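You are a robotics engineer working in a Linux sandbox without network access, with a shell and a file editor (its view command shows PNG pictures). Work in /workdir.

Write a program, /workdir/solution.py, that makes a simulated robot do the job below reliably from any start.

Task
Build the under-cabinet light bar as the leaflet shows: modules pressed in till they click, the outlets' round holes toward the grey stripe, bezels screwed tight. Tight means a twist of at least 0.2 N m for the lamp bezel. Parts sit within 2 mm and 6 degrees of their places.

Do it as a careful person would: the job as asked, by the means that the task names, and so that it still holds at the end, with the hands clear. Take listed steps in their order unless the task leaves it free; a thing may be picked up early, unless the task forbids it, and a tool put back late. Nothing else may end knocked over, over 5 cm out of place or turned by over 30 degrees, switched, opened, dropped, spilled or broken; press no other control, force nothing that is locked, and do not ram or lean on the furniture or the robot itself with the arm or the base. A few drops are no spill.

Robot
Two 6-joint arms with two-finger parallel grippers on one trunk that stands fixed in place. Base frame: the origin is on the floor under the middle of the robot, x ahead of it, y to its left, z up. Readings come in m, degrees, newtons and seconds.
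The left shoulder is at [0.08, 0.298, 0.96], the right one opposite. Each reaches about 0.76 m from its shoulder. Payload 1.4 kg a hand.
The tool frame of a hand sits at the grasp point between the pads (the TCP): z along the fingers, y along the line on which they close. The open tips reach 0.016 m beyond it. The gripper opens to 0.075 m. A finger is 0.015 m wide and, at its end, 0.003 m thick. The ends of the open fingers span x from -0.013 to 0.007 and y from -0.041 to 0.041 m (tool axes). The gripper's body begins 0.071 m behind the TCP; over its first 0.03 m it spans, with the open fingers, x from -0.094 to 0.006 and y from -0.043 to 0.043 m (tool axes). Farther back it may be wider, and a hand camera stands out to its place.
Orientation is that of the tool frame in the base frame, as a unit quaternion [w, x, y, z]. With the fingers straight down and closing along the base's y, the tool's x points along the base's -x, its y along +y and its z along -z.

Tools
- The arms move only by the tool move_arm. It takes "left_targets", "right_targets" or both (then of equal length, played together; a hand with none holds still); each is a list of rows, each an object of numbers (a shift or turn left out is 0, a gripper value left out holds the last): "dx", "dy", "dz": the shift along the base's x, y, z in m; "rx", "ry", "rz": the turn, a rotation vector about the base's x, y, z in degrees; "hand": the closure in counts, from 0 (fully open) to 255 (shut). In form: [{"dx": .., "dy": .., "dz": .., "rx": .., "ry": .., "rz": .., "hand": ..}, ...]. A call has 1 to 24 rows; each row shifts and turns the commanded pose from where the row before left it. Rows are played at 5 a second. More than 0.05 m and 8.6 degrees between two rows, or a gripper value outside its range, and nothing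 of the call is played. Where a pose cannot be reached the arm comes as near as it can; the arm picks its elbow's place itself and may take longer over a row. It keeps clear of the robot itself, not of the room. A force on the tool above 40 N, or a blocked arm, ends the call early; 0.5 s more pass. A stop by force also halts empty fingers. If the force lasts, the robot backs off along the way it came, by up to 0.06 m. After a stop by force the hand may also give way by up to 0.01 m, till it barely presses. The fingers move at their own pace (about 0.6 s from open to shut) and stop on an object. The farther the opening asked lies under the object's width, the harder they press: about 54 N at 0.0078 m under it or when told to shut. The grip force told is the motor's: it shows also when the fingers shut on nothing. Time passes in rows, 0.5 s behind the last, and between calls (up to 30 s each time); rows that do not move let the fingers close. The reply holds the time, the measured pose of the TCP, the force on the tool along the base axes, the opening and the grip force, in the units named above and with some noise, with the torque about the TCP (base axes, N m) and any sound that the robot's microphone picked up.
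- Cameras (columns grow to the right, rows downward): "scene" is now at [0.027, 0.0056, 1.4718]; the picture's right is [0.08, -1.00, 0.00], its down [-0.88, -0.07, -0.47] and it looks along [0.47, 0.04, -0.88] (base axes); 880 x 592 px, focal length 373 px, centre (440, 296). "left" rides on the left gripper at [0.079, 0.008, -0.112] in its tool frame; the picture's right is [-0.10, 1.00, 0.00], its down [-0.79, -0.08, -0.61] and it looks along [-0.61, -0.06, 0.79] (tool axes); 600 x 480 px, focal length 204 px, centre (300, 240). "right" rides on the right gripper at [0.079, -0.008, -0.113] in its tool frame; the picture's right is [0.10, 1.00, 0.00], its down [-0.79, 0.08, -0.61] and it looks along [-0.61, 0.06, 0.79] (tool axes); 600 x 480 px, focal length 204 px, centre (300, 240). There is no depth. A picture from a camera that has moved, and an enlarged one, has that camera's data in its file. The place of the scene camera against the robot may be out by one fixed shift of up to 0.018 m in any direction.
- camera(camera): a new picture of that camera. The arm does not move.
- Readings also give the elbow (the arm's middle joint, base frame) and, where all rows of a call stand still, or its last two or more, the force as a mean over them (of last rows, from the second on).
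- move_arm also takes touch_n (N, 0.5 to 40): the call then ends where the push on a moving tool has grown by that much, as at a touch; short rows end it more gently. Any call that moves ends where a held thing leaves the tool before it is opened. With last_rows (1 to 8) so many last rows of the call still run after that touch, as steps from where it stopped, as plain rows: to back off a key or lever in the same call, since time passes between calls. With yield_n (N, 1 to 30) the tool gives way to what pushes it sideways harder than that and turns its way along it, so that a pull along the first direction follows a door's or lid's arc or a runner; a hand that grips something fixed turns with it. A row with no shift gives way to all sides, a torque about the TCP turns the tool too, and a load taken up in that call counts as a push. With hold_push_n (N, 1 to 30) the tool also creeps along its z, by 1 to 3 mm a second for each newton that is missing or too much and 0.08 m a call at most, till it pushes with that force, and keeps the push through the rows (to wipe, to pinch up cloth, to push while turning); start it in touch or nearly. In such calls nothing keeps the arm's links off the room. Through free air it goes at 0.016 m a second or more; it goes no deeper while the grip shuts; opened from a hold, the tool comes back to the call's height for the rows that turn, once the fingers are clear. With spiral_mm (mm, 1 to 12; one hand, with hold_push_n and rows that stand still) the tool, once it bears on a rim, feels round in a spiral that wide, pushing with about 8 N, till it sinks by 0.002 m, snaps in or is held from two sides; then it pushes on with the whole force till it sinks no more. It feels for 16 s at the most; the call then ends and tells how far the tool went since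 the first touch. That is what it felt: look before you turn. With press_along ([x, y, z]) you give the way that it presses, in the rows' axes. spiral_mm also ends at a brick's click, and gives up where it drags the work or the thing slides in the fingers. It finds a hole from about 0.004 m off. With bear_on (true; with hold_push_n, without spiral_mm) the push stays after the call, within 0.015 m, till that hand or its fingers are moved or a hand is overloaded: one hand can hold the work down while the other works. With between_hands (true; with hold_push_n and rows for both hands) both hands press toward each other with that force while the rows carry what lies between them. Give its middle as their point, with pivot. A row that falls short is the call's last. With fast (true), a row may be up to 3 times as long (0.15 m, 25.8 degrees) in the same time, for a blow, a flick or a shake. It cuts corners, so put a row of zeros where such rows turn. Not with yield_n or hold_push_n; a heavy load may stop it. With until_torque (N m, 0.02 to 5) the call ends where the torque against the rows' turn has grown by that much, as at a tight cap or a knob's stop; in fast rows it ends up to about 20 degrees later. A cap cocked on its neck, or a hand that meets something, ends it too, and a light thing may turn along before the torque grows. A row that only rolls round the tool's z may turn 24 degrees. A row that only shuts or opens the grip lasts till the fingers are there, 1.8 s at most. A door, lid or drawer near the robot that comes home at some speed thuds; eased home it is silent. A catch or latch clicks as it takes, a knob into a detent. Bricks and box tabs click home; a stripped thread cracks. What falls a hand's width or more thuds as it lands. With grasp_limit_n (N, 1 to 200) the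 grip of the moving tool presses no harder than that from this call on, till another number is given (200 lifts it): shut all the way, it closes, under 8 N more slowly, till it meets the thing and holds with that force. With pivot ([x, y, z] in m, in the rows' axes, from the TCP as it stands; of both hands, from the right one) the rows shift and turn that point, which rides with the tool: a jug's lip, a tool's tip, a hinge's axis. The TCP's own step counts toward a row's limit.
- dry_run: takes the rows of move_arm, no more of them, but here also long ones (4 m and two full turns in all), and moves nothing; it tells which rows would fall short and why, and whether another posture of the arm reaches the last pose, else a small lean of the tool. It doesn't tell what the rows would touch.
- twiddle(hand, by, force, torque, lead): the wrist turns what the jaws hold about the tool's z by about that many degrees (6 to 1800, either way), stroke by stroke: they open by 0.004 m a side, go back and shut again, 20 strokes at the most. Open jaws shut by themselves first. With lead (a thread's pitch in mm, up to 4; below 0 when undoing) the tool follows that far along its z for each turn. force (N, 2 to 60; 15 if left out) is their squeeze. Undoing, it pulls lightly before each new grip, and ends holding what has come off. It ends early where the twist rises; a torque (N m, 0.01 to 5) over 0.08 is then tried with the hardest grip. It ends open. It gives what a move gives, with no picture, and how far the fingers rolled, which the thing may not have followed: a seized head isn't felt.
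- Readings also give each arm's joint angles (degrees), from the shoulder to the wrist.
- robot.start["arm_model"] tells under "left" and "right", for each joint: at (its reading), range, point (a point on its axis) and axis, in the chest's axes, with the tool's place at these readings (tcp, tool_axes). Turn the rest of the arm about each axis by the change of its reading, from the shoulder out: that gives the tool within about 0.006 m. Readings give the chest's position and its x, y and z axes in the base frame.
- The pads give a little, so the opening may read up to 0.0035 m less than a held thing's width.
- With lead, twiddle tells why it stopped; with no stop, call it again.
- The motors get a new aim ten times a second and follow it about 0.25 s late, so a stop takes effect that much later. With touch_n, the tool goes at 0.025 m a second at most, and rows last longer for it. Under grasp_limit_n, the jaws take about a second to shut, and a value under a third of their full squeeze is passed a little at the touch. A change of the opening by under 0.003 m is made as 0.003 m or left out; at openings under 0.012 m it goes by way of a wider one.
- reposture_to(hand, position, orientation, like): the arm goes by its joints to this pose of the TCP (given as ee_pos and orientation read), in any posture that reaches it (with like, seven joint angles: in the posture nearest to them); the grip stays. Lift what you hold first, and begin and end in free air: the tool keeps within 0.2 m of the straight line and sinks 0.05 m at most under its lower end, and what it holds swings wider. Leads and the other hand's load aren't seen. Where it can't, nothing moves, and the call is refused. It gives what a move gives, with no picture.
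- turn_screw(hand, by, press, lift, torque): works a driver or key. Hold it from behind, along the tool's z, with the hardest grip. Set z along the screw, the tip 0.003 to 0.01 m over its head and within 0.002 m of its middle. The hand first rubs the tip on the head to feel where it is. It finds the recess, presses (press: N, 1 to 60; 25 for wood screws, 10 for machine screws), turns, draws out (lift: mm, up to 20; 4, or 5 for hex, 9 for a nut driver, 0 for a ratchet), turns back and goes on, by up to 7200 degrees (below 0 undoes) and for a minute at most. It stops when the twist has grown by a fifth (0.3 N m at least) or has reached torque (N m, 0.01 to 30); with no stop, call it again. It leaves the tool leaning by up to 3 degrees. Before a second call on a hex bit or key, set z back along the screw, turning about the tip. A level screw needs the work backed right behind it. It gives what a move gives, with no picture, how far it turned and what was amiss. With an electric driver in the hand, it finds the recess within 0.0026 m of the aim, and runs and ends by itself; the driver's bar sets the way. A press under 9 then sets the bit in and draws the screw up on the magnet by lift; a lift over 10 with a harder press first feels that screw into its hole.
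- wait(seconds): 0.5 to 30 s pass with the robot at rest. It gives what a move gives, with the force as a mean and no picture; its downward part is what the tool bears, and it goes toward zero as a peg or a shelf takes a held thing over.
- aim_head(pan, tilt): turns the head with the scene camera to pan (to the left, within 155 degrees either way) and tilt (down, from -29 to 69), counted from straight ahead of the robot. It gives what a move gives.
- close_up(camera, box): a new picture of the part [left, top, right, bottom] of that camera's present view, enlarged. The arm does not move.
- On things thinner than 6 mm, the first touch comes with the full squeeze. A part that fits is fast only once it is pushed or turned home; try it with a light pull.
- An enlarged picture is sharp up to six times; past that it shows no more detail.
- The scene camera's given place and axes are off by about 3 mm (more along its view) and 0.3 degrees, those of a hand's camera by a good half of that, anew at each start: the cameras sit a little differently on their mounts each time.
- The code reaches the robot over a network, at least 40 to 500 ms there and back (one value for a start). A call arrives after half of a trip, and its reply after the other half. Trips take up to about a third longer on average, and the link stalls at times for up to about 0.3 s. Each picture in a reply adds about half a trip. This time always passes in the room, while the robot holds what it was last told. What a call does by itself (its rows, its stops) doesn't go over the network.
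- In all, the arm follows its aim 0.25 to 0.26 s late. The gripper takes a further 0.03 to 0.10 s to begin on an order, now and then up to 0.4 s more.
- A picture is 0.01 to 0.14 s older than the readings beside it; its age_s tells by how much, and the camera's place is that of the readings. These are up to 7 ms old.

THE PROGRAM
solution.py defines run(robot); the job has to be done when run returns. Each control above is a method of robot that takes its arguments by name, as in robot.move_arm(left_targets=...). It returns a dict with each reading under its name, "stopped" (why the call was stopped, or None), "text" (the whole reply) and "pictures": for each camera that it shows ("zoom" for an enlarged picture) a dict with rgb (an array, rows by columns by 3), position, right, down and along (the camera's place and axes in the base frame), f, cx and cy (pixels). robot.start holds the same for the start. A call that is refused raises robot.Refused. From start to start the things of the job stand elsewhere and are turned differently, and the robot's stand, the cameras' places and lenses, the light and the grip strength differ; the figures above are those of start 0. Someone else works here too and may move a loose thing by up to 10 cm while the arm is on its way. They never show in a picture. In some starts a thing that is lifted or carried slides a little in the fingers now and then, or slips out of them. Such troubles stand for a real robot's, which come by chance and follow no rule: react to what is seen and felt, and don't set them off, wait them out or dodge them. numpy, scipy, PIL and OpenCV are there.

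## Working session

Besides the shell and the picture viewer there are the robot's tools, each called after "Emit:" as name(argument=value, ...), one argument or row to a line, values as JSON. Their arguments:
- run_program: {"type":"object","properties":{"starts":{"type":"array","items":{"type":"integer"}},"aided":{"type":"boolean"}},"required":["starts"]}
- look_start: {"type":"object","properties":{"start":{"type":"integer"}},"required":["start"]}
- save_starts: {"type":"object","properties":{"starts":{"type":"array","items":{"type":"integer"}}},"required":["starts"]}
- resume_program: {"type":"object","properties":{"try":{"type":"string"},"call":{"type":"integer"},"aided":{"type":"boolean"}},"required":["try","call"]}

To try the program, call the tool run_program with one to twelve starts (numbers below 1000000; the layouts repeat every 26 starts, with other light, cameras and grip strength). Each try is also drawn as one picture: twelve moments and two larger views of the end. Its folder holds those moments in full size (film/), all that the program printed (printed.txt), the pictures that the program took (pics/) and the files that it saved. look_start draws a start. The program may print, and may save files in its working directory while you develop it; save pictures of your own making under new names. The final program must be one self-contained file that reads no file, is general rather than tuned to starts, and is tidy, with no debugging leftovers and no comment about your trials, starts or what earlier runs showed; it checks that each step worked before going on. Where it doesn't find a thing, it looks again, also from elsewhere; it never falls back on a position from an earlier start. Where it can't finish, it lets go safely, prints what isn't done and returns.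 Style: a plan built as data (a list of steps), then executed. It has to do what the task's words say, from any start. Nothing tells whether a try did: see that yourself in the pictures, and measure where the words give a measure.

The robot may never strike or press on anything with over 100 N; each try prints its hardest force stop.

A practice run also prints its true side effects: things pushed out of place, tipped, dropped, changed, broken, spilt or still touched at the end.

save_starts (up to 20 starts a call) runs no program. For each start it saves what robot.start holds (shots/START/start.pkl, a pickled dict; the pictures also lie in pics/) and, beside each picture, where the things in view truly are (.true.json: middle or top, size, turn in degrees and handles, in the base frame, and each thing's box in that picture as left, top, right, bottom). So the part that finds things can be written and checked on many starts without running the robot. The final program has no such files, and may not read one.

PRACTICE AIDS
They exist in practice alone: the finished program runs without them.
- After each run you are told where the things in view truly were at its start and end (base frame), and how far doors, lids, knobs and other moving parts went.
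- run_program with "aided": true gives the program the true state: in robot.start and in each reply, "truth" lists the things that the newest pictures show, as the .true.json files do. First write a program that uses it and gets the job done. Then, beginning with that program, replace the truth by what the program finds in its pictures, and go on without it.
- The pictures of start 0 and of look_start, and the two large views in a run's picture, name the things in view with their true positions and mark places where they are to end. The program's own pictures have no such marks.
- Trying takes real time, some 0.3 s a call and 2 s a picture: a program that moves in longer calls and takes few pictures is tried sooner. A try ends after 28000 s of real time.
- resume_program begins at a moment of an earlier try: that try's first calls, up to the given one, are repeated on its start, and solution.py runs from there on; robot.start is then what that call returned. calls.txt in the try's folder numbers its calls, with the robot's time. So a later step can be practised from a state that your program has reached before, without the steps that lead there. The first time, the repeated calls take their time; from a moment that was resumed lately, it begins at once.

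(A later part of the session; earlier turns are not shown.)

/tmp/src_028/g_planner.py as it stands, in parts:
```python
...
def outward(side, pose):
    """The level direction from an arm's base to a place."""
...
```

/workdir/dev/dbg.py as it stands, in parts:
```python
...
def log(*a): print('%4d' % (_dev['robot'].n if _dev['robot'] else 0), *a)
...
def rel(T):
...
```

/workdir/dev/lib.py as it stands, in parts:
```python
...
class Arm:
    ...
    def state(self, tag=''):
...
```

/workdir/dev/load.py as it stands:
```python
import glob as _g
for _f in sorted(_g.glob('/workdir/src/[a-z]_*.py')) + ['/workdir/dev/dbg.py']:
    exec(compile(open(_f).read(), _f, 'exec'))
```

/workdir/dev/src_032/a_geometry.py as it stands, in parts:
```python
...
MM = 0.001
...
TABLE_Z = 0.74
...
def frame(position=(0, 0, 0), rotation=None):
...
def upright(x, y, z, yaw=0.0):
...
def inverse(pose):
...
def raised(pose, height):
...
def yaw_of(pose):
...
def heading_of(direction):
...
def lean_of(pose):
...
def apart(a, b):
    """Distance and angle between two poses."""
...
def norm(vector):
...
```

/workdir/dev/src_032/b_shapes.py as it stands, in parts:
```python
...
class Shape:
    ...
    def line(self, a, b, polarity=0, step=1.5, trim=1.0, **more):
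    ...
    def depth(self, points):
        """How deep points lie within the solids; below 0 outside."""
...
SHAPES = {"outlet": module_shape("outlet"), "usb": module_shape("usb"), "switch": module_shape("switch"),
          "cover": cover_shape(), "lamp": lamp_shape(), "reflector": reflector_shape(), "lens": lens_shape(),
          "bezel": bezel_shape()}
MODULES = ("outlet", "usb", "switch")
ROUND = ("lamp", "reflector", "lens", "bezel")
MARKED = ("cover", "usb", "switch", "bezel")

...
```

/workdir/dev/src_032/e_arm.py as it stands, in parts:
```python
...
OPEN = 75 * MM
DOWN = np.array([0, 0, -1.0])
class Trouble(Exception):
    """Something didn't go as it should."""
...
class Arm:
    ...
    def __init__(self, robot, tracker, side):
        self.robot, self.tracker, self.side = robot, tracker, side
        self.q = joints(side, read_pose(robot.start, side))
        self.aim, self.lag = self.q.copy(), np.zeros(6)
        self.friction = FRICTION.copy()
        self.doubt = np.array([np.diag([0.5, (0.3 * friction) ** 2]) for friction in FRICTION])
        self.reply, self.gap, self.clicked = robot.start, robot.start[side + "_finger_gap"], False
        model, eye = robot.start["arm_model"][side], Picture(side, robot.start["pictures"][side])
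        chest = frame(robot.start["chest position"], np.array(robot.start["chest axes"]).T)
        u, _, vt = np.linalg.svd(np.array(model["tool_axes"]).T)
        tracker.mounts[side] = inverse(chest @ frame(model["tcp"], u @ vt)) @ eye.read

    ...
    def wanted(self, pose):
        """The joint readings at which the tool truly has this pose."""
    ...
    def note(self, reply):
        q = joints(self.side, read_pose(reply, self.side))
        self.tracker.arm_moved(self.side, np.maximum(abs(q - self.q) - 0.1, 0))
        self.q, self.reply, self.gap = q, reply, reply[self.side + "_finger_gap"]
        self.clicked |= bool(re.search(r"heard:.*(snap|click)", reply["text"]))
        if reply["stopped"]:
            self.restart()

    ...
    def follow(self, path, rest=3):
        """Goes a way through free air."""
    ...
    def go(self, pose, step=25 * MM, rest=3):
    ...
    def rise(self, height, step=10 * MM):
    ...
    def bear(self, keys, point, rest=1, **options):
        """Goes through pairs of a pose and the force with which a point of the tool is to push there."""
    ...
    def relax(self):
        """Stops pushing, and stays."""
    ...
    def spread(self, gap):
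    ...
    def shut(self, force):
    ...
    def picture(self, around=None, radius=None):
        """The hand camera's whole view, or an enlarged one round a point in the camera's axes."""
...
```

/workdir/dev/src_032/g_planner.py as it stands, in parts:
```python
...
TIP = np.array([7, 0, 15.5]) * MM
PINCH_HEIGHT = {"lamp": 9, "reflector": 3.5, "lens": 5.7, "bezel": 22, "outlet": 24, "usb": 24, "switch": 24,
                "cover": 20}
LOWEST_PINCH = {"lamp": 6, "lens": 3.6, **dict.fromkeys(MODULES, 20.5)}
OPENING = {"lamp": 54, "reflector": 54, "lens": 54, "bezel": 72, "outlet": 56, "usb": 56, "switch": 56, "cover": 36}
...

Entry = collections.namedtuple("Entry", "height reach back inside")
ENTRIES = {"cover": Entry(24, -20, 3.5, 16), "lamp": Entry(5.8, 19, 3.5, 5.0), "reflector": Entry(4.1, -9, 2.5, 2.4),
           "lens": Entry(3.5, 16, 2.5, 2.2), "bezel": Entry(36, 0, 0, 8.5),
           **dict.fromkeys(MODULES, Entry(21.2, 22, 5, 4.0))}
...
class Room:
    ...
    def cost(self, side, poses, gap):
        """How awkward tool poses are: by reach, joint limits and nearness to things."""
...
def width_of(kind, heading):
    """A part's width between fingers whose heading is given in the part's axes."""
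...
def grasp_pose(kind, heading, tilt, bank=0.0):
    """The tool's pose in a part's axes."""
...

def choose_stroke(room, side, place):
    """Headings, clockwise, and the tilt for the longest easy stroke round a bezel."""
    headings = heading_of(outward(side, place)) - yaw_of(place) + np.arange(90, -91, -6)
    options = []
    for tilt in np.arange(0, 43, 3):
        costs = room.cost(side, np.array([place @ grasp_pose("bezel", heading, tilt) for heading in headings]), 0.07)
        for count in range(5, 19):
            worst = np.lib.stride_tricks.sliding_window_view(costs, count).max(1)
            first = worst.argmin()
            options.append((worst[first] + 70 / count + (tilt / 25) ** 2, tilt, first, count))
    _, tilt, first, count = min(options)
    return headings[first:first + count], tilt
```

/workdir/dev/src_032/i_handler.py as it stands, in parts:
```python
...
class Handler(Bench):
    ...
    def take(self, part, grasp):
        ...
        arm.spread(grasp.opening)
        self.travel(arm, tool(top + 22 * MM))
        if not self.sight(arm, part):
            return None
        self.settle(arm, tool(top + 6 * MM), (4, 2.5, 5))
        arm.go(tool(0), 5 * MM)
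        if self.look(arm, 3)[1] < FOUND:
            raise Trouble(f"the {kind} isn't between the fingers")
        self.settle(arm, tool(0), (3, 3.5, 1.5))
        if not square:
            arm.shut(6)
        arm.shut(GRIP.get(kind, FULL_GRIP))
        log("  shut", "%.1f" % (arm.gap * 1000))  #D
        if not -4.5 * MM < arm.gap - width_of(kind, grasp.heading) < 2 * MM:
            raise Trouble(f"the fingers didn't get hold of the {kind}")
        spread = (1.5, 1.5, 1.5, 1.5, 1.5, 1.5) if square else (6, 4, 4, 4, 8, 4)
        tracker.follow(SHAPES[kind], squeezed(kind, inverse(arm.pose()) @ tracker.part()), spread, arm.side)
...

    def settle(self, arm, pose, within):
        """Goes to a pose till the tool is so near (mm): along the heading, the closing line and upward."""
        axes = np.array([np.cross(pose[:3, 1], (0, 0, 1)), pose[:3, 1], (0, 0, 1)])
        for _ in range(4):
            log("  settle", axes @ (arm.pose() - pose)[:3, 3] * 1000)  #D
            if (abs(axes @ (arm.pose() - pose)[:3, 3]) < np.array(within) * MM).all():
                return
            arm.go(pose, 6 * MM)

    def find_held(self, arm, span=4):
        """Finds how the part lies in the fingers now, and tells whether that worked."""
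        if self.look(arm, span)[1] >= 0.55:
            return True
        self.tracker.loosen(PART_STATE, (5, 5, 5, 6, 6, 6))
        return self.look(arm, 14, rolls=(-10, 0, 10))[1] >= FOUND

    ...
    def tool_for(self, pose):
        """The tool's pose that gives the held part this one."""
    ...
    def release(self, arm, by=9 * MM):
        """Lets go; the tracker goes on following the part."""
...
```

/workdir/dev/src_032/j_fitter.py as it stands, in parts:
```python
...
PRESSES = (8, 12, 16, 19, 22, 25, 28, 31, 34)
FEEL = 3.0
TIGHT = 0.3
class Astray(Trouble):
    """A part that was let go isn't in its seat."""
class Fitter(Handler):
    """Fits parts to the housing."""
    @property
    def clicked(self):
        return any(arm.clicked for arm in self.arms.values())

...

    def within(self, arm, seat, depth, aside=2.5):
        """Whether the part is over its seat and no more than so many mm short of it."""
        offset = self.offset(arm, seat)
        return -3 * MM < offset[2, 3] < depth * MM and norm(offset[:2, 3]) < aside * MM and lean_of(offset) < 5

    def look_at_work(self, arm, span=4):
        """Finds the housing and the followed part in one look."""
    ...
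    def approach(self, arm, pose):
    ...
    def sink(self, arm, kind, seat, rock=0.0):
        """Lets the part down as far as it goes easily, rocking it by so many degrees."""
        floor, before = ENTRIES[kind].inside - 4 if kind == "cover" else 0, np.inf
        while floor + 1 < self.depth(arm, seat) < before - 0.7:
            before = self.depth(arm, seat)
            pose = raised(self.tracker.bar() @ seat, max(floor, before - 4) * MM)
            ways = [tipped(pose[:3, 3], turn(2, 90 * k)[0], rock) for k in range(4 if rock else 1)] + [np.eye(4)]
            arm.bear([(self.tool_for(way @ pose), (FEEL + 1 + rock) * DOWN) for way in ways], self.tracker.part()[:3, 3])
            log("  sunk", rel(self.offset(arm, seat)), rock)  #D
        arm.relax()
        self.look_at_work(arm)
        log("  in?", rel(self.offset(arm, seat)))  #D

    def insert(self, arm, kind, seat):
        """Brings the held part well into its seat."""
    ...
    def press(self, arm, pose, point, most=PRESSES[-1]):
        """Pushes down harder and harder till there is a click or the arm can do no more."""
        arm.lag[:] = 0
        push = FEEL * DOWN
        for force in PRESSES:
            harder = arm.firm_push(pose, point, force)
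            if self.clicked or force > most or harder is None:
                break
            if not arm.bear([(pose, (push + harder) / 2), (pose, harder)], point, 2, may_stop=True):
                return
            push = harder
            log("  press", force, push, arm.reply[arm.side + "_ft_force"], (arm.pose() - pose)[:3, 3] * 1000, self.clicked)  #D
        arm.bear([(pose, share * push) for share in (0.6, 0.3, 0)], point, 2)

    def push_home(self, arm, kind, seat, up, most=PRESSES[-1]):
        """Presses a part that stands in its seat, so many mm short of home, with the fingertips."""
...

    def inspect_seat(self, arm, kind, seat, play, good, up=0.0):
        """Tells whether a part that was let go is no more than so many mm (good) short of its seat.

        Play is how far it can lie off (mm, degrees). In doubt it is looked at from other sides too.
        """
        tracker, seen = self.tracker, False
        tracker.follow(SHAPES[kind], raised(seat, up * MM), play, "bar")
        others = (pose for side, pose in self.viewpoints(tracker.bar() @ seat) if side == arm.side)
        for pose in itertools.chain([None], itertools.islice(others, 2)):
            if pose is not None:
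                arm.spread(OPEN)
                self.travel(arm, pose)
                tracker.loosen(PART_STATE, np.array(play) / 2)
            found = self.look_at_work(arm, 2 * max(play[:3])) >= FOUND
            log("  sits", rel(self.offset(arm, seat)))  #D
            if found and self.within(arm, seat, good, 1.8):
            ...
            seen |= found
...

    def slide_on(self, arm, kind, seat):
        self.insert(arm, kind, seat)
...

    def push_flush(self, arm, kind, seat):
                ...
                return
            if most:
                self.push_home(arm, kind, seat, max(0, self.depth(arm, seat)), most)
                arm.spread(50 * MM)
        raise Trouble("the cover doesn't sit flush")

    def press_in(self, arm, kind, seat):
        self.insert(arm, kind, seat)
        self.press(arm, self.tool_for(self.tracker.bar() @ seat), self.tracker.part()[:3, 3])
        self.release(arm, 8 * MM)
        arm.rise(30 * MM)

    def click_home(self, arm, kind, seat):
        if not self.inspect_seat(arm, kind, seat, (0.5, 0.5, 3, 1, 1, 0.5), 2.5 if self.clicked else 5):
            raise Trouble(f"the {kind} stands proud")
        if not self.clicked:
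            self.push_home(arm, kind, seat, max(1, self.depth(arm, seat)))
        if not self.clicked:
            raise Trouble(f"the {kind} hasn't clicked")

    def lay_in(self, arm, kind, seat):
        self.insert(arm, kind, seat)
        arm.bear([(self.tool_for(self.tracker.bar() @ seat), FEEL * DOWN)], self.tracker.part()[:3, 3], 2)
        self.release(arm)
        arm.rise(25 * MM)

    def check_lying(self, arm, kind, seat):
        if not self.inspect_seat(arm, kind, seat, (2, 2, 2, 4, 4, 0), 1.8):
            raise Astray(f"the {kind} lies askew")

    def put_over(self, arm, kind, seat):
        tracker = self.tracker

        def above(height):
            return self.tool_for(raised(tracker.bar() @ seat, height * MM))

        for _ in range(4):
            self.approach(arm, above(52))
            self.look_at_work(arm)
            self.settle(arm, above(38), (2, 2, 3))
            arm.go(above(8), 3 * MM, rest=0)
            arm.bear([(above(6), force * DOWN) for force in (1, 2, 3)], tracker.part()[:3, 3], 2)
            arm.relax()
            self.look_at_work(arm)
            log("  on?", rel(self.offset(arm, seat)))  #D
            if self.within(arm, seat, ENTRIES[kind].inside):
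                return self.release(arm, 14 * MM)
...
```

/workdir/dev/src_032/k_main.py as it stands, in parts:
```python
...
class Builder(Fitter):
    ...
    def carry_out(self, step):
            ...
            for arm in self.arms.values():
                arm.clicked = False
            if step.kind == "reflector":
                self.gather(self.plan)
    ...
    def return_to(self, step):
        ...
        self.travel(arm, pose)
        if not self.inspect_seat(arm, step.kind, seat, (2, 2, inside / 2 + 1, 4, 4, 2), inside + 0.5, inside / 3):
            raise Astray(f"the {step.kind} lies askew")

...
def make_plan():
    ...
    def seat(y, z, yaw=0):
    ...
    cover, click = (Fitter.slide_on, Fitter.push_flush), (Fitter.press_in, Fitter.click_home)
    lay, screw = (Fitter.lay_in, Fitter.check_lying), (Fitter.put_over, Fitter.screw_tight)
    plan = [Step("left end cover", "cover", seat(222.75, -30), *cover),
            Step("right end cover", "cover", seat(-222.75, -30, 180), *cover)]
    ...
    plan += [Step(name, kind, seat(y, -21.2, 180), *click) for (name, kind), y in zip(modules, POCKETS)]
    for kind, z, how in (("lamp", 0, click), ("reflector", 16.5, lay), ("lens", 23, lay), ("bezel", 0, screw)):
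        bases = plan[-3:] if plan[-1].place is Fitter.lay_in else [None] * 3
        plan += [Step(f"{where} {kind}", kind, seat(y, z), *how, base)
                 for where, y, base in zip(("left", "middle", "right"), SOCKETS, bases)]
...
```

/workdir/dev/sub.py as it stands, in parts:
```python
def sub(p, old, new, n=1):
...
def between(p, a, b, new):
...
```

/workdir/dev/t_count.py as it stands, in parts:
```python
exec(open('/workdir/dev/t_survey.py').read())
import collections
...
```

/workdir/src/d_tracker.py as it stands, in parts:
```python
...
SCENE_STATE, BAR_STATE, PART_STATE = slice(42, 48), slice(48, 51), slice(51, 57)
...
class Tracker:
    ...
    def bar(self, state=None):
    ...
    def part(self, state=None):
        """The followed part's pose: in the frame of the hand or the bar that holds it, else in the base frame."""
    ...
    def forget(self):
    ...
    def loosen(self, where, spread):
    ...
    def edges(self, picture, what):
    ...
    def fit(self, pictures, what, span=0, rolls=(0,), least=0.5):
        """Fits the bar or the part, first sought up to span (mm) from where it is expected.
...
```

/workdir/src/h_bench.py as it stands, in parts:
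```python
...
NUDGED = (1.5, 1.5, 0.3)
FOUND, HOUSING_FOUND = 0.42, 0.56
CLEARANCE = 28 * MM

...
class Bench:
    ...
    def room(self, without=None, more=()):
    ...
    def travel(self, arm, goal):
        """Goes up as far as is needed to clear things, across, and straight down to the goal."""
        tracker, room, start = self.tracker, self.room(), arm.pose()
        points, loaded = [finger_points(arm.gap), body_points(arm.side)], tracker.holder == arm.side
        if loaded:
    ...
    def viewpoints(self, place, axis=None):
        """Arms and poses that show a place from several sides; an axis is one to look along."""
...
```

```bash
cd /workdir; cat > /tmp/e2.py <<'EOF'
import sys; sys.path.insert(0,'/workdir/dev')
from sub import *
# --- planner
sub('g_planner.py', '"lens": 5.7, "bezel": 22', '"lens": 5, "bezel": 22')
sub('g_planner.py', 'LOWEST_PINCH = {"lamp": 6, "lens": 3.6, **dict.fromkeys(MODULES, 20.5)}', 'LOWEST_PINCH = {"lamp": 6, **dict.fromkeys(MODULES, 20.5)}')
sub('g_planner.py', '''Entry = collections.namedtuple("Entry", "height reach back inside")''', '''# In mm over its seat, a part enters at height, comes to rest at floor and counts as in from inside on.
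# It is tipped about an edge at reach from its middle, and dipped in so far back.
Entry = collections.namedtuple("Entry", "height floor inside reach back")''')
between('g_planner.py', 'ENTRIES = {', 'Step = ', '''ENTRIES = {"cover": Entry(24, 12, 16, -20, 3.5), "lamp": Entry(5.8, 0, 5, 19, 3.5),
           "reflector": Entry(4.1, 0, 2.4, -9, 2.5), "lens": Entry(5, 0, 5.5, 0, 0), "bezel": Entry(36, 6, 8.5, 0, 0),
           **dict.fromkeys(MODULES, Entry(21.2, 0, 4, 22, 5))}
''')
between('g_planner.py', 'def choose_stroke', None, '''def choose_stroke(room, side, kind, place):
    """Headings, clockwise, and the tilt for the longest easy stroke round a part."""
    headings = heading_of(outward(side, place)) - yaw_of(place) + np.arange(90, -91, -6)
    options = []
    for tilt in np.arange(0, 43, 3):
        poses = np.array([place @ grasp_pose(kind, heading, tilt) for heading in headings])
        costs = room.cost(side, poses, OPENING[kind] * MM - 2 * MM)
        for count in range(5, 19):
            worst = np.lib.stride_tricks.sliding_window_view(costs, count).max(1)
            first = worst.argmin()
            options.append((worst[first] + 70 / count + (tilt / 25) ** 2, tilt, first, count))
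    _, tilt, first, count = min(options)
    return headings[first:first + count], tilt
''')
# --- arm: clicks are counted
sub('e_arm.py', 'self.reply, self.gap, self.clicked = robot.start, robot.start[side + "_finger_gap"], False', 'self.reply, self.gap, self.clicks = robot.start, robot.start[side + "_finger_gap"], 0')
sub('e_arm.py', 'self.clicked |= bool(', 'self.clicks += bool(')
sub('k_main.py', 'arm.clicked = False', 'arm.clicks = 0')
# --- settle
between('i_handler.py', '    def settle(', '    def find_held', '''    def settle(self, arm, pose, within):
        """Comes down on a pose till the tool is so near (mm): along the heading, the closing line and upward."""
        axes = np.array([np.cross(pose[:3, 1], (0, 0, 1)), pose[:3, 1], (0, 0, 1)])
        for tries in range(7):
            miss = axes @ (arm.pose() - pose)[:3, 3] / MM
            log("  settle", miss)  #D
            if (abs(miss) < np.array(within) * (1 + 0.2 * max(0, tries - 1))).all():
                return
            if miss[2] < -0.7 * within[2]:
                arm.go(raised(pose, 8 * MM), 6 * MM, rest=1)
            arm.go(pose, 6 * MM)
        raise Trouble(f"the {arm.side} hand doesn't come to rest where it should")

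''')
sub('i_handler.py', 'self.settle(arm, tool(0), (3, 3.5, 1.5))', 'self.settle(arm, tool(0), (3, 3.5, 1.7))')
# --- travel keeps off the table on long ways
sub('h_bench.py', '''        points, loaded = [finger''', '''        if norm((goal - start)[:2, 3]) > 60 * MM:
            room.top = room.top.clip(TABLE_Z + UNSEEN)
        points, loaded = [finger''')
sub('h_bench.py', 'CLEARANCE = 28 * MM', 'CLEARANCE, UNSEEN = 28 * MM, 25 * MM')
# --- fitter
sub('j_fitter.py', '''    def clicked(self):
        return any(arm.clicked for arm in self.arms.values())''', '''    def clicks(self):
        return sum(arm.clicks for arm in self.arms.values())''')
sub('j_fitter.py', '''    def within(self, arm, seat, depth, aside=2.5):
        """Whether the part is over its seat and no more than so many mm short of it."""
        offset = self.offset(arm, seat)
        return -3 * MM < offset[2, 3] < depth * MM and norm(offset[:2, 3]) < aside * MM and lean_of(offset) < 5''',
'''    def within(self, arm, seat, depth, aside=2.5, lean=5):
        """Whether the part is over its seat and no more than so many mm short of it."""
        offset = self.offset(arm, seat)
        return -3 * MM < offset[2, 3] < depth * MM and norm(offset[:2, 3]) < aside * MM and lean_of(offset) < lean''')
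sub('j_fitter.py', 'floor, before = ENTRIES[kind].inside - 4 if kind == "cover" else 0, np.inf', 'floor, before = ENTRIES[kind].floor, np.inf')
sub('j_fitter.py', '''        push = FEEL * DOWN
        for force in PRESSES:''', '''        push, clicks = FEEL * DOWN, self.clicks
        for force in PRESSES:''')
sub('j_fitter.py', 'if self.clicked or force > most', 'if self.clicks > clicks or force > most')
sub('j_fitter.py', '* 1000, self.clicked)  #D', '* 1000, self.clicks)  #D')
between('j_fitter.py', '    def inspect_seat(', '    def slide_on', '''    def inspect_seat(self, arm, kind, seat, play, good, up=0.0, strict=False):
        """Tells whether a part that was let go is no more than so many mm (good) short of its seat.

        Play is how far it can lie off (mm, degrees). In doubt it is looked at from other sides too.
        """
        tracker, seen, play = self.tracker, False, np.array(play, float)
        others = (pose for side, pose in self.viewpoints(tracker.bar() @ seat) if side == arm.side)
        for pose in itertools.chain([None], itertools.islice(others, 2)):
            if pose is not None:
                arm.spread(OPEN)
                self.travel(arm, pose)
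            if seen:
                tracker.loosen(PART_STATE, play / 2)
            else:
                play *= 1 if pose is None else 1.8
                tracker.follow(SHAPES[kind], raised(seat, up * MM), play, "bar")
            share = self.look_at_work(arm, 2 * max(play[:3]))
            log("  sits", rel(self.offset(arm, seat)))  #D
            if share >= (CLEAR if strict else FOUND) and self.within(arm, seat, good, 1.8, 3 if strict else 5):
                return True
            seen |= share >= FOUND and self.depth(arm, seat) > -3
        if not seen:
            tracker.forget()
            raise Astray(f"the {kind} isn't to be seen in its seat")
        return False

''')
sub('h_bench.py', 'FOUND, HOUSING_FOUND = 0.42, 0.56', 'FOUND, CLEAR, HOUSING_FOUND = 0.42, 0.62, 0.56')
between('j_fitter.py', '    def press_in(', None, '''    def press_in(self, arm, kind, seat):
        self.insert(arm, kind, seat)
        if not self.clicks:
            self.press(arm, self.tool_for(self.tracker.bar() @ seat), self.tracker.part()[:3, 3])
        self.release(arm, 8 * MM)
        arm.rise(30 * MM)

    def click_home(self, arm, kind, seat):
        if not self.inspect_seat(arm, kind, seat, (0.5, 0.5, 3, 1, 1, 0.5), 5):
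            raise Astray(f"the {kind} stands proud")
        if not self.clicks or self.depth(arm, seat) > 2.5:
            self.push_home(arm, kind, seat, max(1, self.depth(arm, seat)))
        if not self.clicks:
            raise Trouble(f"the {kind} hasn't clicked")

    def lay_in(self, arm, kind, seat):
        self.insert(arm, kind, seat)
        arm.bear([(self.tool_for(self.tracker.bar() @ seat), FEEL * DOWN)], self.tracker.part()[:3, 3], 2)
        self.release(arm)
        arm.rise(25 * MM)

    def put_over(self, arm, kind, seat, aside=2.5):
        """Lowers the held part straight till it rests, and lets go."""
        tracker, entry = self.tracker, ENTRIES[kind]

        def above(height):
            return self.tool_for(raised(tracker.bar() @ seat, height * MM))

        for _ in range(4):
            self.approach(arm, above(entry.height + 16))
            self.look_at_work(arm)
            self.settle(arm, above(entry.height + 2), (2, 2, 3))
            arm.go(above(entry.floor + 2), 3 * MM, rest=0)
            arm.bear([(above(entry.floor), force * DOWN) for force in (1, 2, 3)], tracker.part()[:3, 3], 2)
            arm.relax()
            self.look_at_work(arm)
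            log("  on?", rel(self.offset(arm, seat)))  #D
            if self.within(arm, seat, entry.inside, aside):
                return self.release(arm, 15 * MM)
            arm.go(above(entry.height + 6), 4 * MM)
        raise Trouble(f"the {kind} doesn't go onto its seat")

    def lay_on(self, arm, kind, seat):
        self.put_over(arm, kind, seat, 3.5)
        arm.rise(12 * MM)
        self.line_up(arm, seat)

    def swing(self, arm, pose):
        """Turns the open fingers round the part that stands between them."""
        pivot = (self.tracker.bar() @ self.tracker.part())[:3, 3]
        back = yaw_of(arm.pose() @ inverse(pose))
        ways = [upright(*pivot, angle) @ frame(-pivot) for angle in np.linspace(back, 0, 2 + int(abs(back) / 7))]
        arm.follow([arm.wanted(way @ pose) for way in ways])

    def line_up(self, arm, seat):
        """Shuts the fingers lightly round a lamp and what lies on it, from two sides, to set them in line."""
        tracker, place = self.tracker, upright(*seat[:2, 3], 3 * MM)
        headings, tilt = choose_stroke(self.room(), arm.side, "lamp", tracker.bar() @ place)
        holds = [place @ grasp_pose("lamp", heading, tilt) for heading in (headings[0], headings[:16][-1])]
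        holds.sort(key=lambda hold: apart(arm.pose(), tracker.bar() @ hold)[1])
        log("  line up", headings[0], headings[-1], tilt)  #D
        tracker.follow(tracker.shape, seat, (2, 2, 2, 4, 4, 0), "bar")
        arm.spread(58 * MM)
        self.approach(arm, raised(tracker.bar() @ holds[0], 34 * MM))
        self.look_at_work(arm)
        self.settle(arm, raised(tracker.bar() @ holds[0], 26 * MM), (3, 2.5, 4))
        arm.go(tracker.bar() @ holds[0], 5 * MM)
        for hold in holds:
            if hold is holds[1]:
                self.swing(arm, tracker.bar() @ hold)
            self.settle(arm, tracker.bar() @ hold, (3, 2.5, 2.5))
            arm.shut(6)
            log("  pinched %.1f" % (arm.gap * 1000))  #D
            arm.spread(58 * MM)
        arm.rise(45 * MM)

    def check_lying(self, arm, kind, seat):
        for strict in (True, True, False):
            if self.inspect_seat(arm, kind, seat, (2, 2, 2, 4, 4, 0), 1.8, strict=strict):
                return
            if not strict or not self.within(arm, seat, 8, 6, 15):
                raise Astray(f"the {kind} lies askew")
            self.line_up(arm, seat)

    def screw_tight(self, arm, kind, seat):
        tracker = self.tracker
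        place = raised(upright(*seat[:3, 3]), 3 * MM)
        tracker.follow(SHAPES[kind], place, np.zeros(6), "bar")
        headings, tilt = choose_stroke(self.room(), arm.side, kind, tracker.bar() @ place)
        log("  stroke", headings[0], headings[-1], tilt)  #D

        def tool(heading):
            return tracker.bar() @ place @ grasp_pose(kind, heading, tilt)

        arm.spread(70 * MM)
        if norm(arm.pose()[:3, 3] - tool(0)[:3, 3]) > 25 * MM:
            self.travel(arm, tool(headings[0]))
        turned, stops = 0.0, 0
        while stops < 2:
            self.swing(arm, tool(headings[0]))
            tracker.loosen(BAR_STATE, (1, 1, 0.3))
            share = tracker.fit([arm.picture()], "bar", 6, least=0.6)
            arm.shut(22)
            if turned > 1700 or abs(arm.gap - width_of(kind, 0)) > 3 * MM:
                raise Astray("the bezel doesn't come tight")
            start, point = arm.pose(), inverse(grasp_pose(kind, 0, tilt))[:3, 3]
            rows = arm.rows([arm.wanted(tool(heading)) for heading in headings[1:]], point, FEEL * DOWN)
            ran = arm.play(rows + [{}], may_stop=True, until_torque=TIGHT)
            angle = -yaw_of(arm.pose() @ inverse(start))
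            turned, stops = turned + angle, 0 if ran else stops + 1 if angle < 20 else 1
            log("  turned %.0f" % turned, "%.2f" % share, tracker.state[BAR_STATE], "gap %.1f" % (arm.gap * 1000), arm.reply[arm.side + "_ft_torque"], (arm.pose() - tool(headings[-1]))[:3, 3] * 1000)  #D
            arm.relax()
            arm.spread(70 * MM)
        arm.rise(35 * MM)
        if not self.inspect_seat(arm, kind, seat, (0.5, 0.5, 3, 2, 2, 0), 1.9):
            raise Trouble("the bezel is stiff before it is down")
''')
sub('k_main.py', '''        if not self.inspect_seat(arm, step.kind, seat, (2, 2, inside / 2 + 1, 4, 4, 2), inside + 0.5, inside / 3):
''', '''        play = (2, 2, inside / 2 + 1, 4, 4, 2)
        if step.kind not in LOOSE and not self.inspect_seat(arm, step.kind, seat, play, inside + 0.5, inside / 3):
''')
sub('k_main.py', '''    lay, screw = (Fitter.lay_in, Fitter.check_lying), (Fitter.put_over, Fitter.screw_tight)
''', '')
sub('k_main.py', '''    for kind, z, how in (("lamp", 0, click), ("reflector", 16.5, lay), ("lens", 23, lay), ("bezel", 0, screw)):
        bases = plan[-3:] if plan[-1].place is Fitter.lay_in else [None] * 3
''', '''    for kind, z, *how in (("lamp", 0, *click), ("reflector", 16.5, Fitter.lay_in, Fitter.check_lying),
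                          ("lens", 23, Fitter.lay_on, Fitter.check_lying),
                          ("bezel", 0, Fitter.put_over, Fitter.screw_tight)):
        bases = plan[-3:] if plan[-1].kind in LOOSE else [None] * 3
''')
sub('b_shapes.py', 'MARKED = (', 'LOOSE = ("reflector", "lens")\nMARKED = (')
sub('i_handler.py', 'if step.kind == "reflector"', 'if step.kind == "reflector"') if False else None
EOF
python /tmp/e2.py; grep -n "clicked\|entry\.\|ENTRIES" src/*.py dev/dbg.py | cut -c1-160; ls runs/032_start4/ck_*; grep CKPT runs/032_start*/out.txt | grep -E "CKPT (11|12) "
```

```text
src/g_planner.py:19:ENTRIES = {"cover": Entry(24, 12, 16, -20, 3.5), "lamp": Entry(5.8, 0, 5, 19, 3.5),
src/g_planner.py:166:    entry = ENTRIES[step.kind]
src/g_planner.py:167:    hover = raised(bar @ step.seat, (entry.height + 10) * MM)
src/g_planner.py:168:    hover = tipped(hover[:3, 3], outward(side, seat), LEAN * np.sign(entry.reach)) @ hover
src/j_fitter.py:60:        self.travel(arm, self.tool_for(raised(tracker.bar() @ seat, (ENTRIES[self.held.kind].height + 42) * MM)))
src/j_fitter.py:77:        tracker, entry = self.tracker, ENTRIES[kind]
src/j_fitter.py:87:            pose = raised(tracker.bar() @ seat, entry.height * MM)
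src/j_fitter.py:88:            pose = tipped(pose[:3, 3] + lead * entry.reach * MM, lead, lean * LEAN * np.sign(entry.reach)) @ pose
src/j_fitter.py:96:        self.approach(arm, tool(1, entry.back, 14, 4))
src/j_fitter.py:98:        arm.go(tool(1, entry.back, 4, 4), 3 * MM)
src/j_fitter.py:101:            self.settle(arm, tool(1, entry.back, 2.5, 3), (2.5, 2.5, 2))
src/j_fitter.py:102:            arm.play(arm.rows(arm.line(tool(1, entry.back, 2.5)), tracker.part()[:3, 3], hug) + [{}] * 2)
src/j_fitter.py:104:            arm.go(tool(1, entry.back, -2), 2 * MM, rest=0)
src/j_fitter.py:105:        left, dipped = bear(*[(tool(1, entry.back, -2), hug + share * FEEL * DOWN) for share in (0.3, 0.6, 1)])
src/j_fitter.py:120:        floor, before = ENTRIES[kind].floor, np.inf
src/j_fitter.py:133:        entry = ENTRIES[kind]
src/j_fitter.py:137:            if not self.within(arm, seat, entry.inside) and self.within(arm, seat, entry.height + 2):
src/j_fitter.py:139:            if self.within(arm, seat, entry.inside):
src/j_fitter.py:141:            arm.rise((entry.height + 8 - self.depth(arm, seat)) * MM, 4 * MM)
src/j_fitter.py:238:            raise Trouble(f"the {kind} hasn't clicked")
src/j_fitter.py:248:        tracker, entry = self.tracker, ENTRIES[kind]
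src/j_fitter.py:254:            self.approach(arm, above(entry.height + 16))
src/j_fitter.py:256:            self.settle(arm, above(entry.height + 2), (2, 2, 3))
src/j_fitter.py:257:            arm.go(above(entry.floor + 2), 3 * MM, rest=0)
src/j_fitter.py:258:            arm.bear([(above(entry.floor), force * DOWN) for force in (1, 2, 3)], tracker.part()[:3, 3], 2)
src/j_fitter.py:262:            if self.within(arm, seat, entry.inside, aside):
src/j_fitter.py:264:            arm.go(above(entry.height + 6), 4 * MM)
src/k_main.py:74:        seat, inside = self.placed[step.name], ENTRIES[step.kind].inside
src/k_main.py:99:        if self.held and self.held.kind == step.kind and self.within(arm, step.seat, ENTRIES[step.kind].inside, 4):
runs/032_start4/ck_0.pkl
runs/032_start4/ck_1.pkl
runs/032_start4/ck_10.pkl
runs/032_start4/ck_11.pkl
runs/032_start4/ck_12.pkl
runs/032_start4/ck_13.pkl
runs/032_start4/ck_14.pkl
runs/032_start4/ck_15.pkl
runs/032_start4/ck_16.pkl
runs/032_start4/ck_17.pkl
runs/032_start4/ck_18.pkl
runs/032_start4/ck_2.pkl
runs/032_start4/ck_3.pkl
runs/032_start4/ck_4.pkl
runs/032_start4/ck_5.pkl
runs/032_start4/ck_6.pkl
runs/032_start4/ck_7.pkl
runs/032_start4/ck_8.pkl
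runs/032_start4/ck_9.pkl
runs/032_start4/ck_t1.pkl
runs/032_start4/ck_t2.pkl
runs/032_start4/ck_t3.pkl
runs/032_start4/ck_t4.pkl
runs/032_start4/ck_t5.pkl
runs/032_start1/out.txt: 553 CKPT 11 t=981
runs/032_start1/out.txt: 591 CKPT 12 t=1048
runs/032_start4/out.txt: 530 CKPT 11 t=856
runs/032_start4/out.txt: 565 CKPT 12 t=906
runs/032_start5/out.txt: 543 CKPT 11 t=702
runs/032_start5/out.txt: 582 CKPT 12 t=753
runs/032_start9/out.txt: 695 CKPT 11 t=948
runs/032_start9/out.txt: 732 CKPT 12 t=995
```

```bash
cd /workdir; cat > /tmp/e3.py <<'EOF'
import sys; sys.path.insert(0,'/workdir/dev')
from sub import *
sub('g_planner.py', 'def choose_stroke(room, side, kind, place):', 'def choose_stroke(room, side, kind, place, opening):')
sub('g_planner.py', 'room.cost(side, poses, OPENING[kind] * MM - 2 * MM)', 'room.cost(side, poses, opening)')
between('j_fitter.py', '    def swing(', '    def check_lying', '''    def swing(self, arm, place, hold):
        """Turns the open fingers round a place on the housing, till they have this pose in its axes."""
        place = self.tracker.bar() @ place
        back = yaw_of(arm.pose() @ inverse(place @ hold))
        angles = np.linspace(back, 0, 2 + int(abs(back) / 7))
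        arm.follow([arm.wanted(place @ upright(0, 0, 0, angle) @ hold) for angle in angles])

    def line_up(self, arm, seat):
        """Shuts the fingers lightly round a lamp and what lies on it, from two sides, to set them in line."""
        tracker, place, opening = self.tracker, upright(*seat[:2, 3], 3 * MM), 58 * MM

        def tool(hold, up=0):
            return raised(tracker.bar() @ place, up * MM) @ hold

        headings, tilt = choose_stroke(self.room(), arm.side, "lamp", tracker.bar() @ place, opening)
        first, second = sorted((grasp_pose("lamp", heading, tilt) for heading in headings[:16][[0, -1]]),
                               key=lambda hold: apart(arm.pose(), tool(hold))[1])
        log("  line up", headings[0], headings[-1], tilt)  #D
        tracker.follow(tracker.shape, seat, (2, 2, 2, 4, 4, 0), "bar")
        arm.spread(opening)
        self.approach(arm, tool(first, 36))
        self.look_at_work(arm)
        self.settle(arm, tool(first, 27), (3, 2.5, 4))
        arm.go(tool(first), 5 * MM)
        for hold in (first, second):
            if hold is second:
                self.swing(arm, place, hold)
            self.settle(arm, tool(hold), (3, 2.5, 2.5))
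            arm.shut(6)
            log("  pinched %.1f" % (arm.gap * 1000))  #D
            arm.spread(opening)
        arm.rise(45 * MM)

''')
sub('j_fitter.py', 'choose_stroke(self.room(), arm.side, kind, tracker.bar() @ place)', 'choose_stroke(self.room(), arm.side, kind, tracker.bar() @ place, opening)')
sub('j_fitter.py', '''        tracker = self.tracker
        place = raised(upright(*seat[:3, 3]), 3 * MM)
''', '''        tracker, place, opening = self.tracker, upright(*seat[:2, 3], 3 * MM), 70 * MM
''')
sub('j_fitter.py', 'arm.spread(70 * MM)', 'arm.spread(opening)', 2)
sub('j_fitter.py', 'self.swing(arm, tool(headings[0]))', 'self.swing(arm, place, grasp_pose(kind, headings[0], tilt))')
sub('j_fitter.py', '''        if not seen:
            tracker.forget()
            raise Astray(f"the {kind} isn't to be seen in its seat")
        return False
''', '''        if not seen:
            tracker.forget()
        return False
''')
sub('j_fitter.py', '''Play is how far it can lie off (mm, degrees). In doubt it is looked at from other sides too.
''', '''Play is how far it can lie off (mm, degrees). In doubt it is looked at from other sides too;
        if it isn't found at all, the tracker stops following it.
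''')
sub('j_fitter.py', '''                return
            if most:
                self.push_home''', '''                return
            if not self.within(arm, seat, 20, 3):
                raise Astray("the cover isn't on its rail")
            if most:
                self.push_home''')
between('j_fitter.py', '    def click_home(', '    def lay_in', '''    def click_home(self, arm, kind, seat):
        sits = self.inspect_seat(arm, kind, seat, (0.5, 0.5, 3, 1, 1, 0.5), 5)
        if not sits and not self.clicks:
            raise Astray(f"the {kind} isn't down in its seat")
        if sits and (not self.clicks or self.depth(arm, seat) > 2.5):
            self.push_home(arm, kind, seat, max(1, self.depth(arm, seat)))
        if not self.clicks:
            raise Trouble(f"the {kind} hasn't clicked")

''')
sub('j_fitter.py', '''        offset = self.offset(arm, seat)
        return -3 * MM < offset[2, 3] < depth * MM and norm(offset[:2, 3]) < aside * MM and lean_of(offset) < lean''',
'''        offset = self.offset(arm, seat)
        near = -3 * MM < offset[2, 3] < depth * MM and norm(offset[:2, 3]) < aside * MM and lean_of(offset) < lean
        return near and self.tracker.shape is not None''')
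EOF
python /tmp/e3.py
python dev/build.py --dev "again(robot,'032_start5',12,last=16)"
```

```text
2477 lines
```

Emit:
resume_program(
  try="032_start5",
  call=582,
)

```text
start 5: the program ran to its end; ended at 1213 s after 291 calls; force stops 0; side effects: none; picture: runs/033_start5/film.png
truly, at the start (base frame, m): reflector middle [0.624, 0.109, 0.746], turned 134.0 degrees; frosted lens middle [0.768, -0.358, 0.746], turned 172.0 degrees; reflector middle [0.406, -0.002, 0.746], turned -128.0 degrees; frosted lens middle [0.377, -0.22, 0.746], turned -110.0 degrees; reflector middle [0.434, -0.151, 0.746], turned -90.0 degrees; frosted lens middle [0.647, -0.235, 0.746], turned -17.0 degrees; end cover middle [0.453, -0.385, 0.755], turned 8.0 degrees; end cover middle [0.579, 0.23, 0.755], turned 1.0 degrees; lamp module middle [0.328, 0.066, 0.75], turned -13.0 degrees; lamp bezel middle [0.731, 0.17, 0.759], turned 31.0 degrees; lamp module middle [0.451, -0.098, 0.75], turned -174.0 degrees; lamp bezel middle [0.623, -0.026, 0.759], turned -93.0 degrees; lamp module middle [0.305, 0.159, 0.75], turned -36.0 degrees; lamp bezel middle [0.633, -0.144, 0.759], turned -80.0 degrees; outlet module middle [0.357, -0.135, 0.756], turned 27.0 degrees; outlet module middle [0.649, -0.328, 0.756], turned 18.0 degrees
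truly, at the end (base frame, m): reflector middle [0.523, -0.08, 0.795], turned 105.0 degrees; reflector middle [0.522, 0.092, 0.794], turned -119.0 degrees; frosted lens middle [0.522, 0.092, 0.802], turned -114.0 degrees; frosted lens middle [0.523, -0.08, 0.802], turned -16.0 degrees; end cover middle [0.521, 0.143, 0.758], turned 91.0 degrees; lamp module middle [0.523, -0.08, 0.784], turned -32.0 degrees; lamp bezel middle [0.731, 0.17, 0.759], turned 31.0 degrees; lamp bezel middle [0.623, -0.026, 0.759], turned -93.0 degrees; lamp module middle [0.521, 0.092, 0.783], turned -7.0 degrees; lamp bezel middle [0.521, 0.092, 0.793], turned -48.0 degrees; outlet module middle [0.522, 0.03, 0.768], turned -88.0 degrees; outlet module middle [0.522, -0.018, 0.768], turned -90.0 degrees; charger module middle [0.523, -0.142, 0.768], turned 90.0 degrees; light bar housing middle [0.523, -0.08, 0.761], turned -89.0 degrees; blue border tile middle [0.524, 0.305, 0.745], turned 1.0 degrees; yellow border tile middle [0.438, 0.305, 0.745], turned 0.0 degrees
```

```bash
cd /workdir; cut -c1-170 runs/033_start5/out.txt | grep -v "settle\|turned\|bear " | head -120
```

```text
 582 ===== left lens
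 582 choose lens [ 374.2 -223.     0. ] left [  1.5  54.  300.   33.    0. ]
 591   look 0.81 [-1.1  2.8  0.1  0.   0.   0. ] bar 0.85 [522.  -80.   -0.1]
 591   sighted lens [-1.1  2.8  0.1  0.   0.   0. ] facing 1.00
 594   look 0.75 [-1.1  3.   0.1  0.   0.   0. ]
 595   shut 37.4
 597   look 0.82 [-1.  -1.5  0.9 -1.7 -0.5 -0. ]
 597   mount cost 2.7 held [ 1.4  1.4  1.9 -0.5  1.6 -0. ]
 602   look 0.77 [-0.9 -1.7  0.8 -1.7 -0.4 -0. ] bar 0.85 [523.1 -80.6  -0.3]
 603   look 0.82 [-0.1  0.6  0.2 -0.1 -0.1  0. ]
 603   beneath reflector 0.82 yellow 0.28 [-0.1  0.6  0.2 -0.1 -0.1  0. ]
 606   look 0.84 [-0.9 -1.9  0.7 -1.8 -0.4 -0. ] bar 0.82 [522.4 -81.4  -0.3]
 614   look 0.84 [-0.8 -1.9  0.7 -1.7 -0.5 -0. ] bar 0.80 [523.  -81.2  -0.3]
 614   on? [ 0.  -1.   2.1 -0.  -0.4 -0.2]
 617   line up 24.030531034119786 -77.96946896588021 12
 623   look 0.70 [-0.9  2.   1.5  0.2  0.7  0. ] bar 0.90 [521.6 -80.4  -0.5]
 629   pinched 38.5
 632   pinched 38.5
 636   look 0.74 [-0.2  0.   0.2 -0.1 -0.2  0. ] bar 0.83 [522.6 -80.8  -0.4]
 636   sits [-0.2  0.   0.2 -0.1 -0.2  0. ]
 636 CKPT 13 t=831
 636 ===== middle lens
 636 choose lens [ 644.8 -238.9    0. ] right [ 1.1 54.  30.  30.   0. ]
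 644   look 0.90 [-1.8  1.2  0.   0.   0.   0. ] bar 0.90 [522.2 -81.4  -0.4]
 644   sighted lens [-1.8  1.2  0.   0.   0.   0. ] facing 1.00
 647   look 0.73 [-1.9  1.   0.   0.   0.   0. ]
 648   shut 37.8
 650   look 0.77 [-0.4 -0.2  0.5  0.8 -0.8 -0. ]
 650   mount cost 0.9 held [-1.   0.1  0.2  0.4  0.9 -0. ]
 655   look 0.81 [-0.5 -0.3  0.5  0.6 -1.   0. ] bar 0.89 [522.3 -81.3  -0.3]
 656   look 0.84 [-0.1 -0.7  0.6 -0.3 -0.1  0. ]
 656   beneath reflector 0.84 yellow 0.52 [-0.1 -0.7  0.6 -0.3 -0.1  0. ]
 659   look 0.71 [-0.5 -0.2  0.5  0.7 -0.9  0. ] bar 0.93 [521.9 -81.3  -0.4]
 665   look 0.78 [-0.4 -0.1  0.4  0.8 -0.9  0. ] bar 0.93 [522.2 -81.4  -0.4]
 665   on? [-0.2 -0.5  1.1  0.1 -0.   0.1]
 668   line up 79.73761202433272 -22.26238797566728 12
 674   look 0.82 [-0.2  0.5  1.1 -0.2  0.3  0. ] bar 0.90 [522.5 -82.1  -0.2]
 680   pinched 38.1
 686   pinched 38.1
 690   look 0.83 [-0.  -0.4  0.6 -0.4 -0.   0. ] bar 0.92 [522.3 -81.2  -0.2]
 690   sits [-0.  -0.4  0.6 -0.4 -0.   0. ]
 690 CKPT 14 t=906
 690 ===== right lens
 690 choose lens [ 732.6 -359.1    0. ] right [10.2 54.   0.  51.   0. ]
 696   look 0.70 [-1.2  2.3 -0.   0.   0.   0. ] bar 0.00 [522.2 -81.3  -0.2]
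 696   sighted lens [-1.2  2.3 -0.   0.   0.   0. ] facing 1.00
 699   look 0.67 [-1.7  2.7 -0.   0.   0.   0. ]
 700   shut 37.4
 702   look 0.75 [-0.8  0.   1.   0.  -2.6 -0. ]
 702   mount cost 1004.1 held [-2.2  0.   2.5  0.2  2.5  0.1]
 707   look 0.81 [-1.   0.   1.  -0.1 -2.6  0. ]
 711   set down [ 2.4  1.2  3.2  0.  -0.8  0.3]
 712 choose lens [341.  -67.6  40.3] right [ 0. 54.  0. 12.  0.]
 717   look 0.91 [ 1.1 -0.5  0.   0.   0.   0. ] bar 0.90 [521.9 -81.1  -0.2]
 717   sighted lens [ 1.1 -0.5  0.   0.   0.   0. ] facing 1.00
 720   look 0.88 [ 1.  -0.4  0.   0.   0.   0. ]
 721   shut 37.4
 723   look 0.88 [ 0.2  0.  -0.1 -0.2 -0.2  0. ]
 723   mount cost 1.5 held [-1.1 -0.1  1.2 -0.2 -0.1  0.1]
 728   look 0.88 [ 0.1 -0.  -0.1 -0.2  0.1  0. ] bar 0.95 [523.1 -81.4  -0.3]
 729   look 0.86 [-0.6  0.1  0.8 -0.2 -0.   0. ]
 729   beneath reflector 0.86 yellow 0.40 [-0.6  0.1  0.8 -0.2 -0.   0. ]
 732   look 0.86 [ 0.1 -0.  -0.1 -0.2  0.1  0. ] bar 0.94 [523.2 -81.6  -0.2]
 738   look 0.76 [-0.3 -0.1  0.3  0.   0.3  0.1] bar 0.93 [523.  -81.3  -0.3]
 738   on? [-0.2  0.   0.3  0.1  0.2 -0. ]
 741   line up 30.12504407403101 -71.87495592596899 6
 747   look 0.79 [ 0.1 -0.1  0.2  0.3 -0.   0. ] bar 0.90 [523.1 -81.   -0.3]
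 750   pinched 38.5
 753   pinched 38.5
 757   look 0.77 [-0.2  0.4  0.7 -0.1  0.2  0. ] bar 0.84 [521.7 -82.   -0.2]
 757   sits [-0.2  0.4  0.7 -0.1  0.2 -0. ]
 757 CKPT 15 t=998
 757 ===== left bezel
 757 choose bezel [ 630.7 -148.3    0. ] right [ 1.8 72.  10.  36.   0. ]
 763   look 0.85 [-1.9  1.7  0.1  0.   0.   0. ] bar 0.86 [521.4 -82.   -0.3]
 763   sighted bezel [-1.9  1.7  0.1  0.   0.   0. ] facing 1.00
 766   look 0.89 [-1.9  1.8  0.1  0.   0.   0. ]
 767   shut 55.3
 769   look 0.90 [0.2 0.  0.3 0.1 0.  0. ]
 769   mount cost 1.8 held [ 2.5  0.1  2.   0.1  0.1 -0. ]
 774   look 0.90 [ 0.2  0.1  0.2  0.2  0.  -0. ] bar 0.73 [521.5 -81.3  -0.5]
 775   look 0.79 [-0.4 -0.9  0.7  0.2  0.   0. ]
 775   beneath lens 0.79 yellow 0.03 [-0.4 -0.9  0.7  0.2  0.   0. ]
 778   look 0.90 [ 0.2  0.1  0.2  0.2  0.  -0. ] bar 0.75 [521.4 -81.5  -0.5]
 784   look 0.90 [-0.5 -0.2  0.4  0.  -0.3  0. ] bar 0.86 [521.4 -82.9  -0.3]
 784   on? [-1.7 -0.1  6.6 -0.1  0.2 -0.3]
 786   stroke 82.36593729353388 -1.634062706466132 42
 862   ** stopped in row 14 (right hand): the torque grew by the amount asked; the commanded pose is now the measured one
 868   ** stopped in row 4 (right hand): the torque grew by the amount asked; the commanded pose is now the measured one
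 873   look 0.88 [-0.8 -0.8  0.6  0.  -0.1  0. ] bar 0.90 [520.7 -82.4   0.3]
 873   sits [-0.8 -0.8  0.6  0.  -0.1  0. ]
 873 CKPT 16 t=1213
```

```bash
cd /workdir; cat dev/t_survey.py; ls shots | head -40; python - <<'EOF'
import cv2,glob,numpy as np
ims=[]
for f in ['runs/032_start1/fits/0030_survey.jpg','runs/032_start4/fits/0030_survey.jpg','runs/032_start5/fits/0030_survey.jpg','runs/032_start9/fits/0030_survey.jpg']:
    im=cv2.imread(f); ims.append(im[280:620,380:1380])
cv2.imwrite('/tmp/s.png',np.vstack(ims))
EOF
```

```text
exec(open('/workdir/dev/load.py').read())
import json, sys
from PIL import Image
def loadpic(f, cam='scene'):
    d = json.load(open(f.replace('.png', '.json'))); d['rgb'] = np.array(Image.open(f).convert('RGB')); return Picture(cam, d)
def view_of(s):
    pics = [loadpic(f) for f in sorted(glob.glob('/workdir/runs/005_start%d/pics/00[3-7]*.png' % s))]
    return overhead(pics, pics[0].read)
NAMES = {'reflector': 'reflector', 'frosted lens': 'lens', 'end cover': 'cover', 'lamp module': 'lamp', 'lamp bezel': 'bezel', 'outlet module': 'outlet', 'charger module': 'usb', 'switch module': 'switch'}
def truth_of(s):
    seen = {}
    for f in sorted(glob.glob('/workdir/shots/%d/pics/*.true.json' % s)):
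        d = json.load(open(f)); d = d if isinstance(d, list) else d.get('things', d)
        for t in d: seen[(NAMES.get(t['name']), tuple(t.get('centre', t.get('middle'))))] = t
    return [(k[0], np.array(k[1]), t['yaw']) for k, t in seen.items()]
0
1
10
11
12
2
3
4
5
6
7
8
9
```

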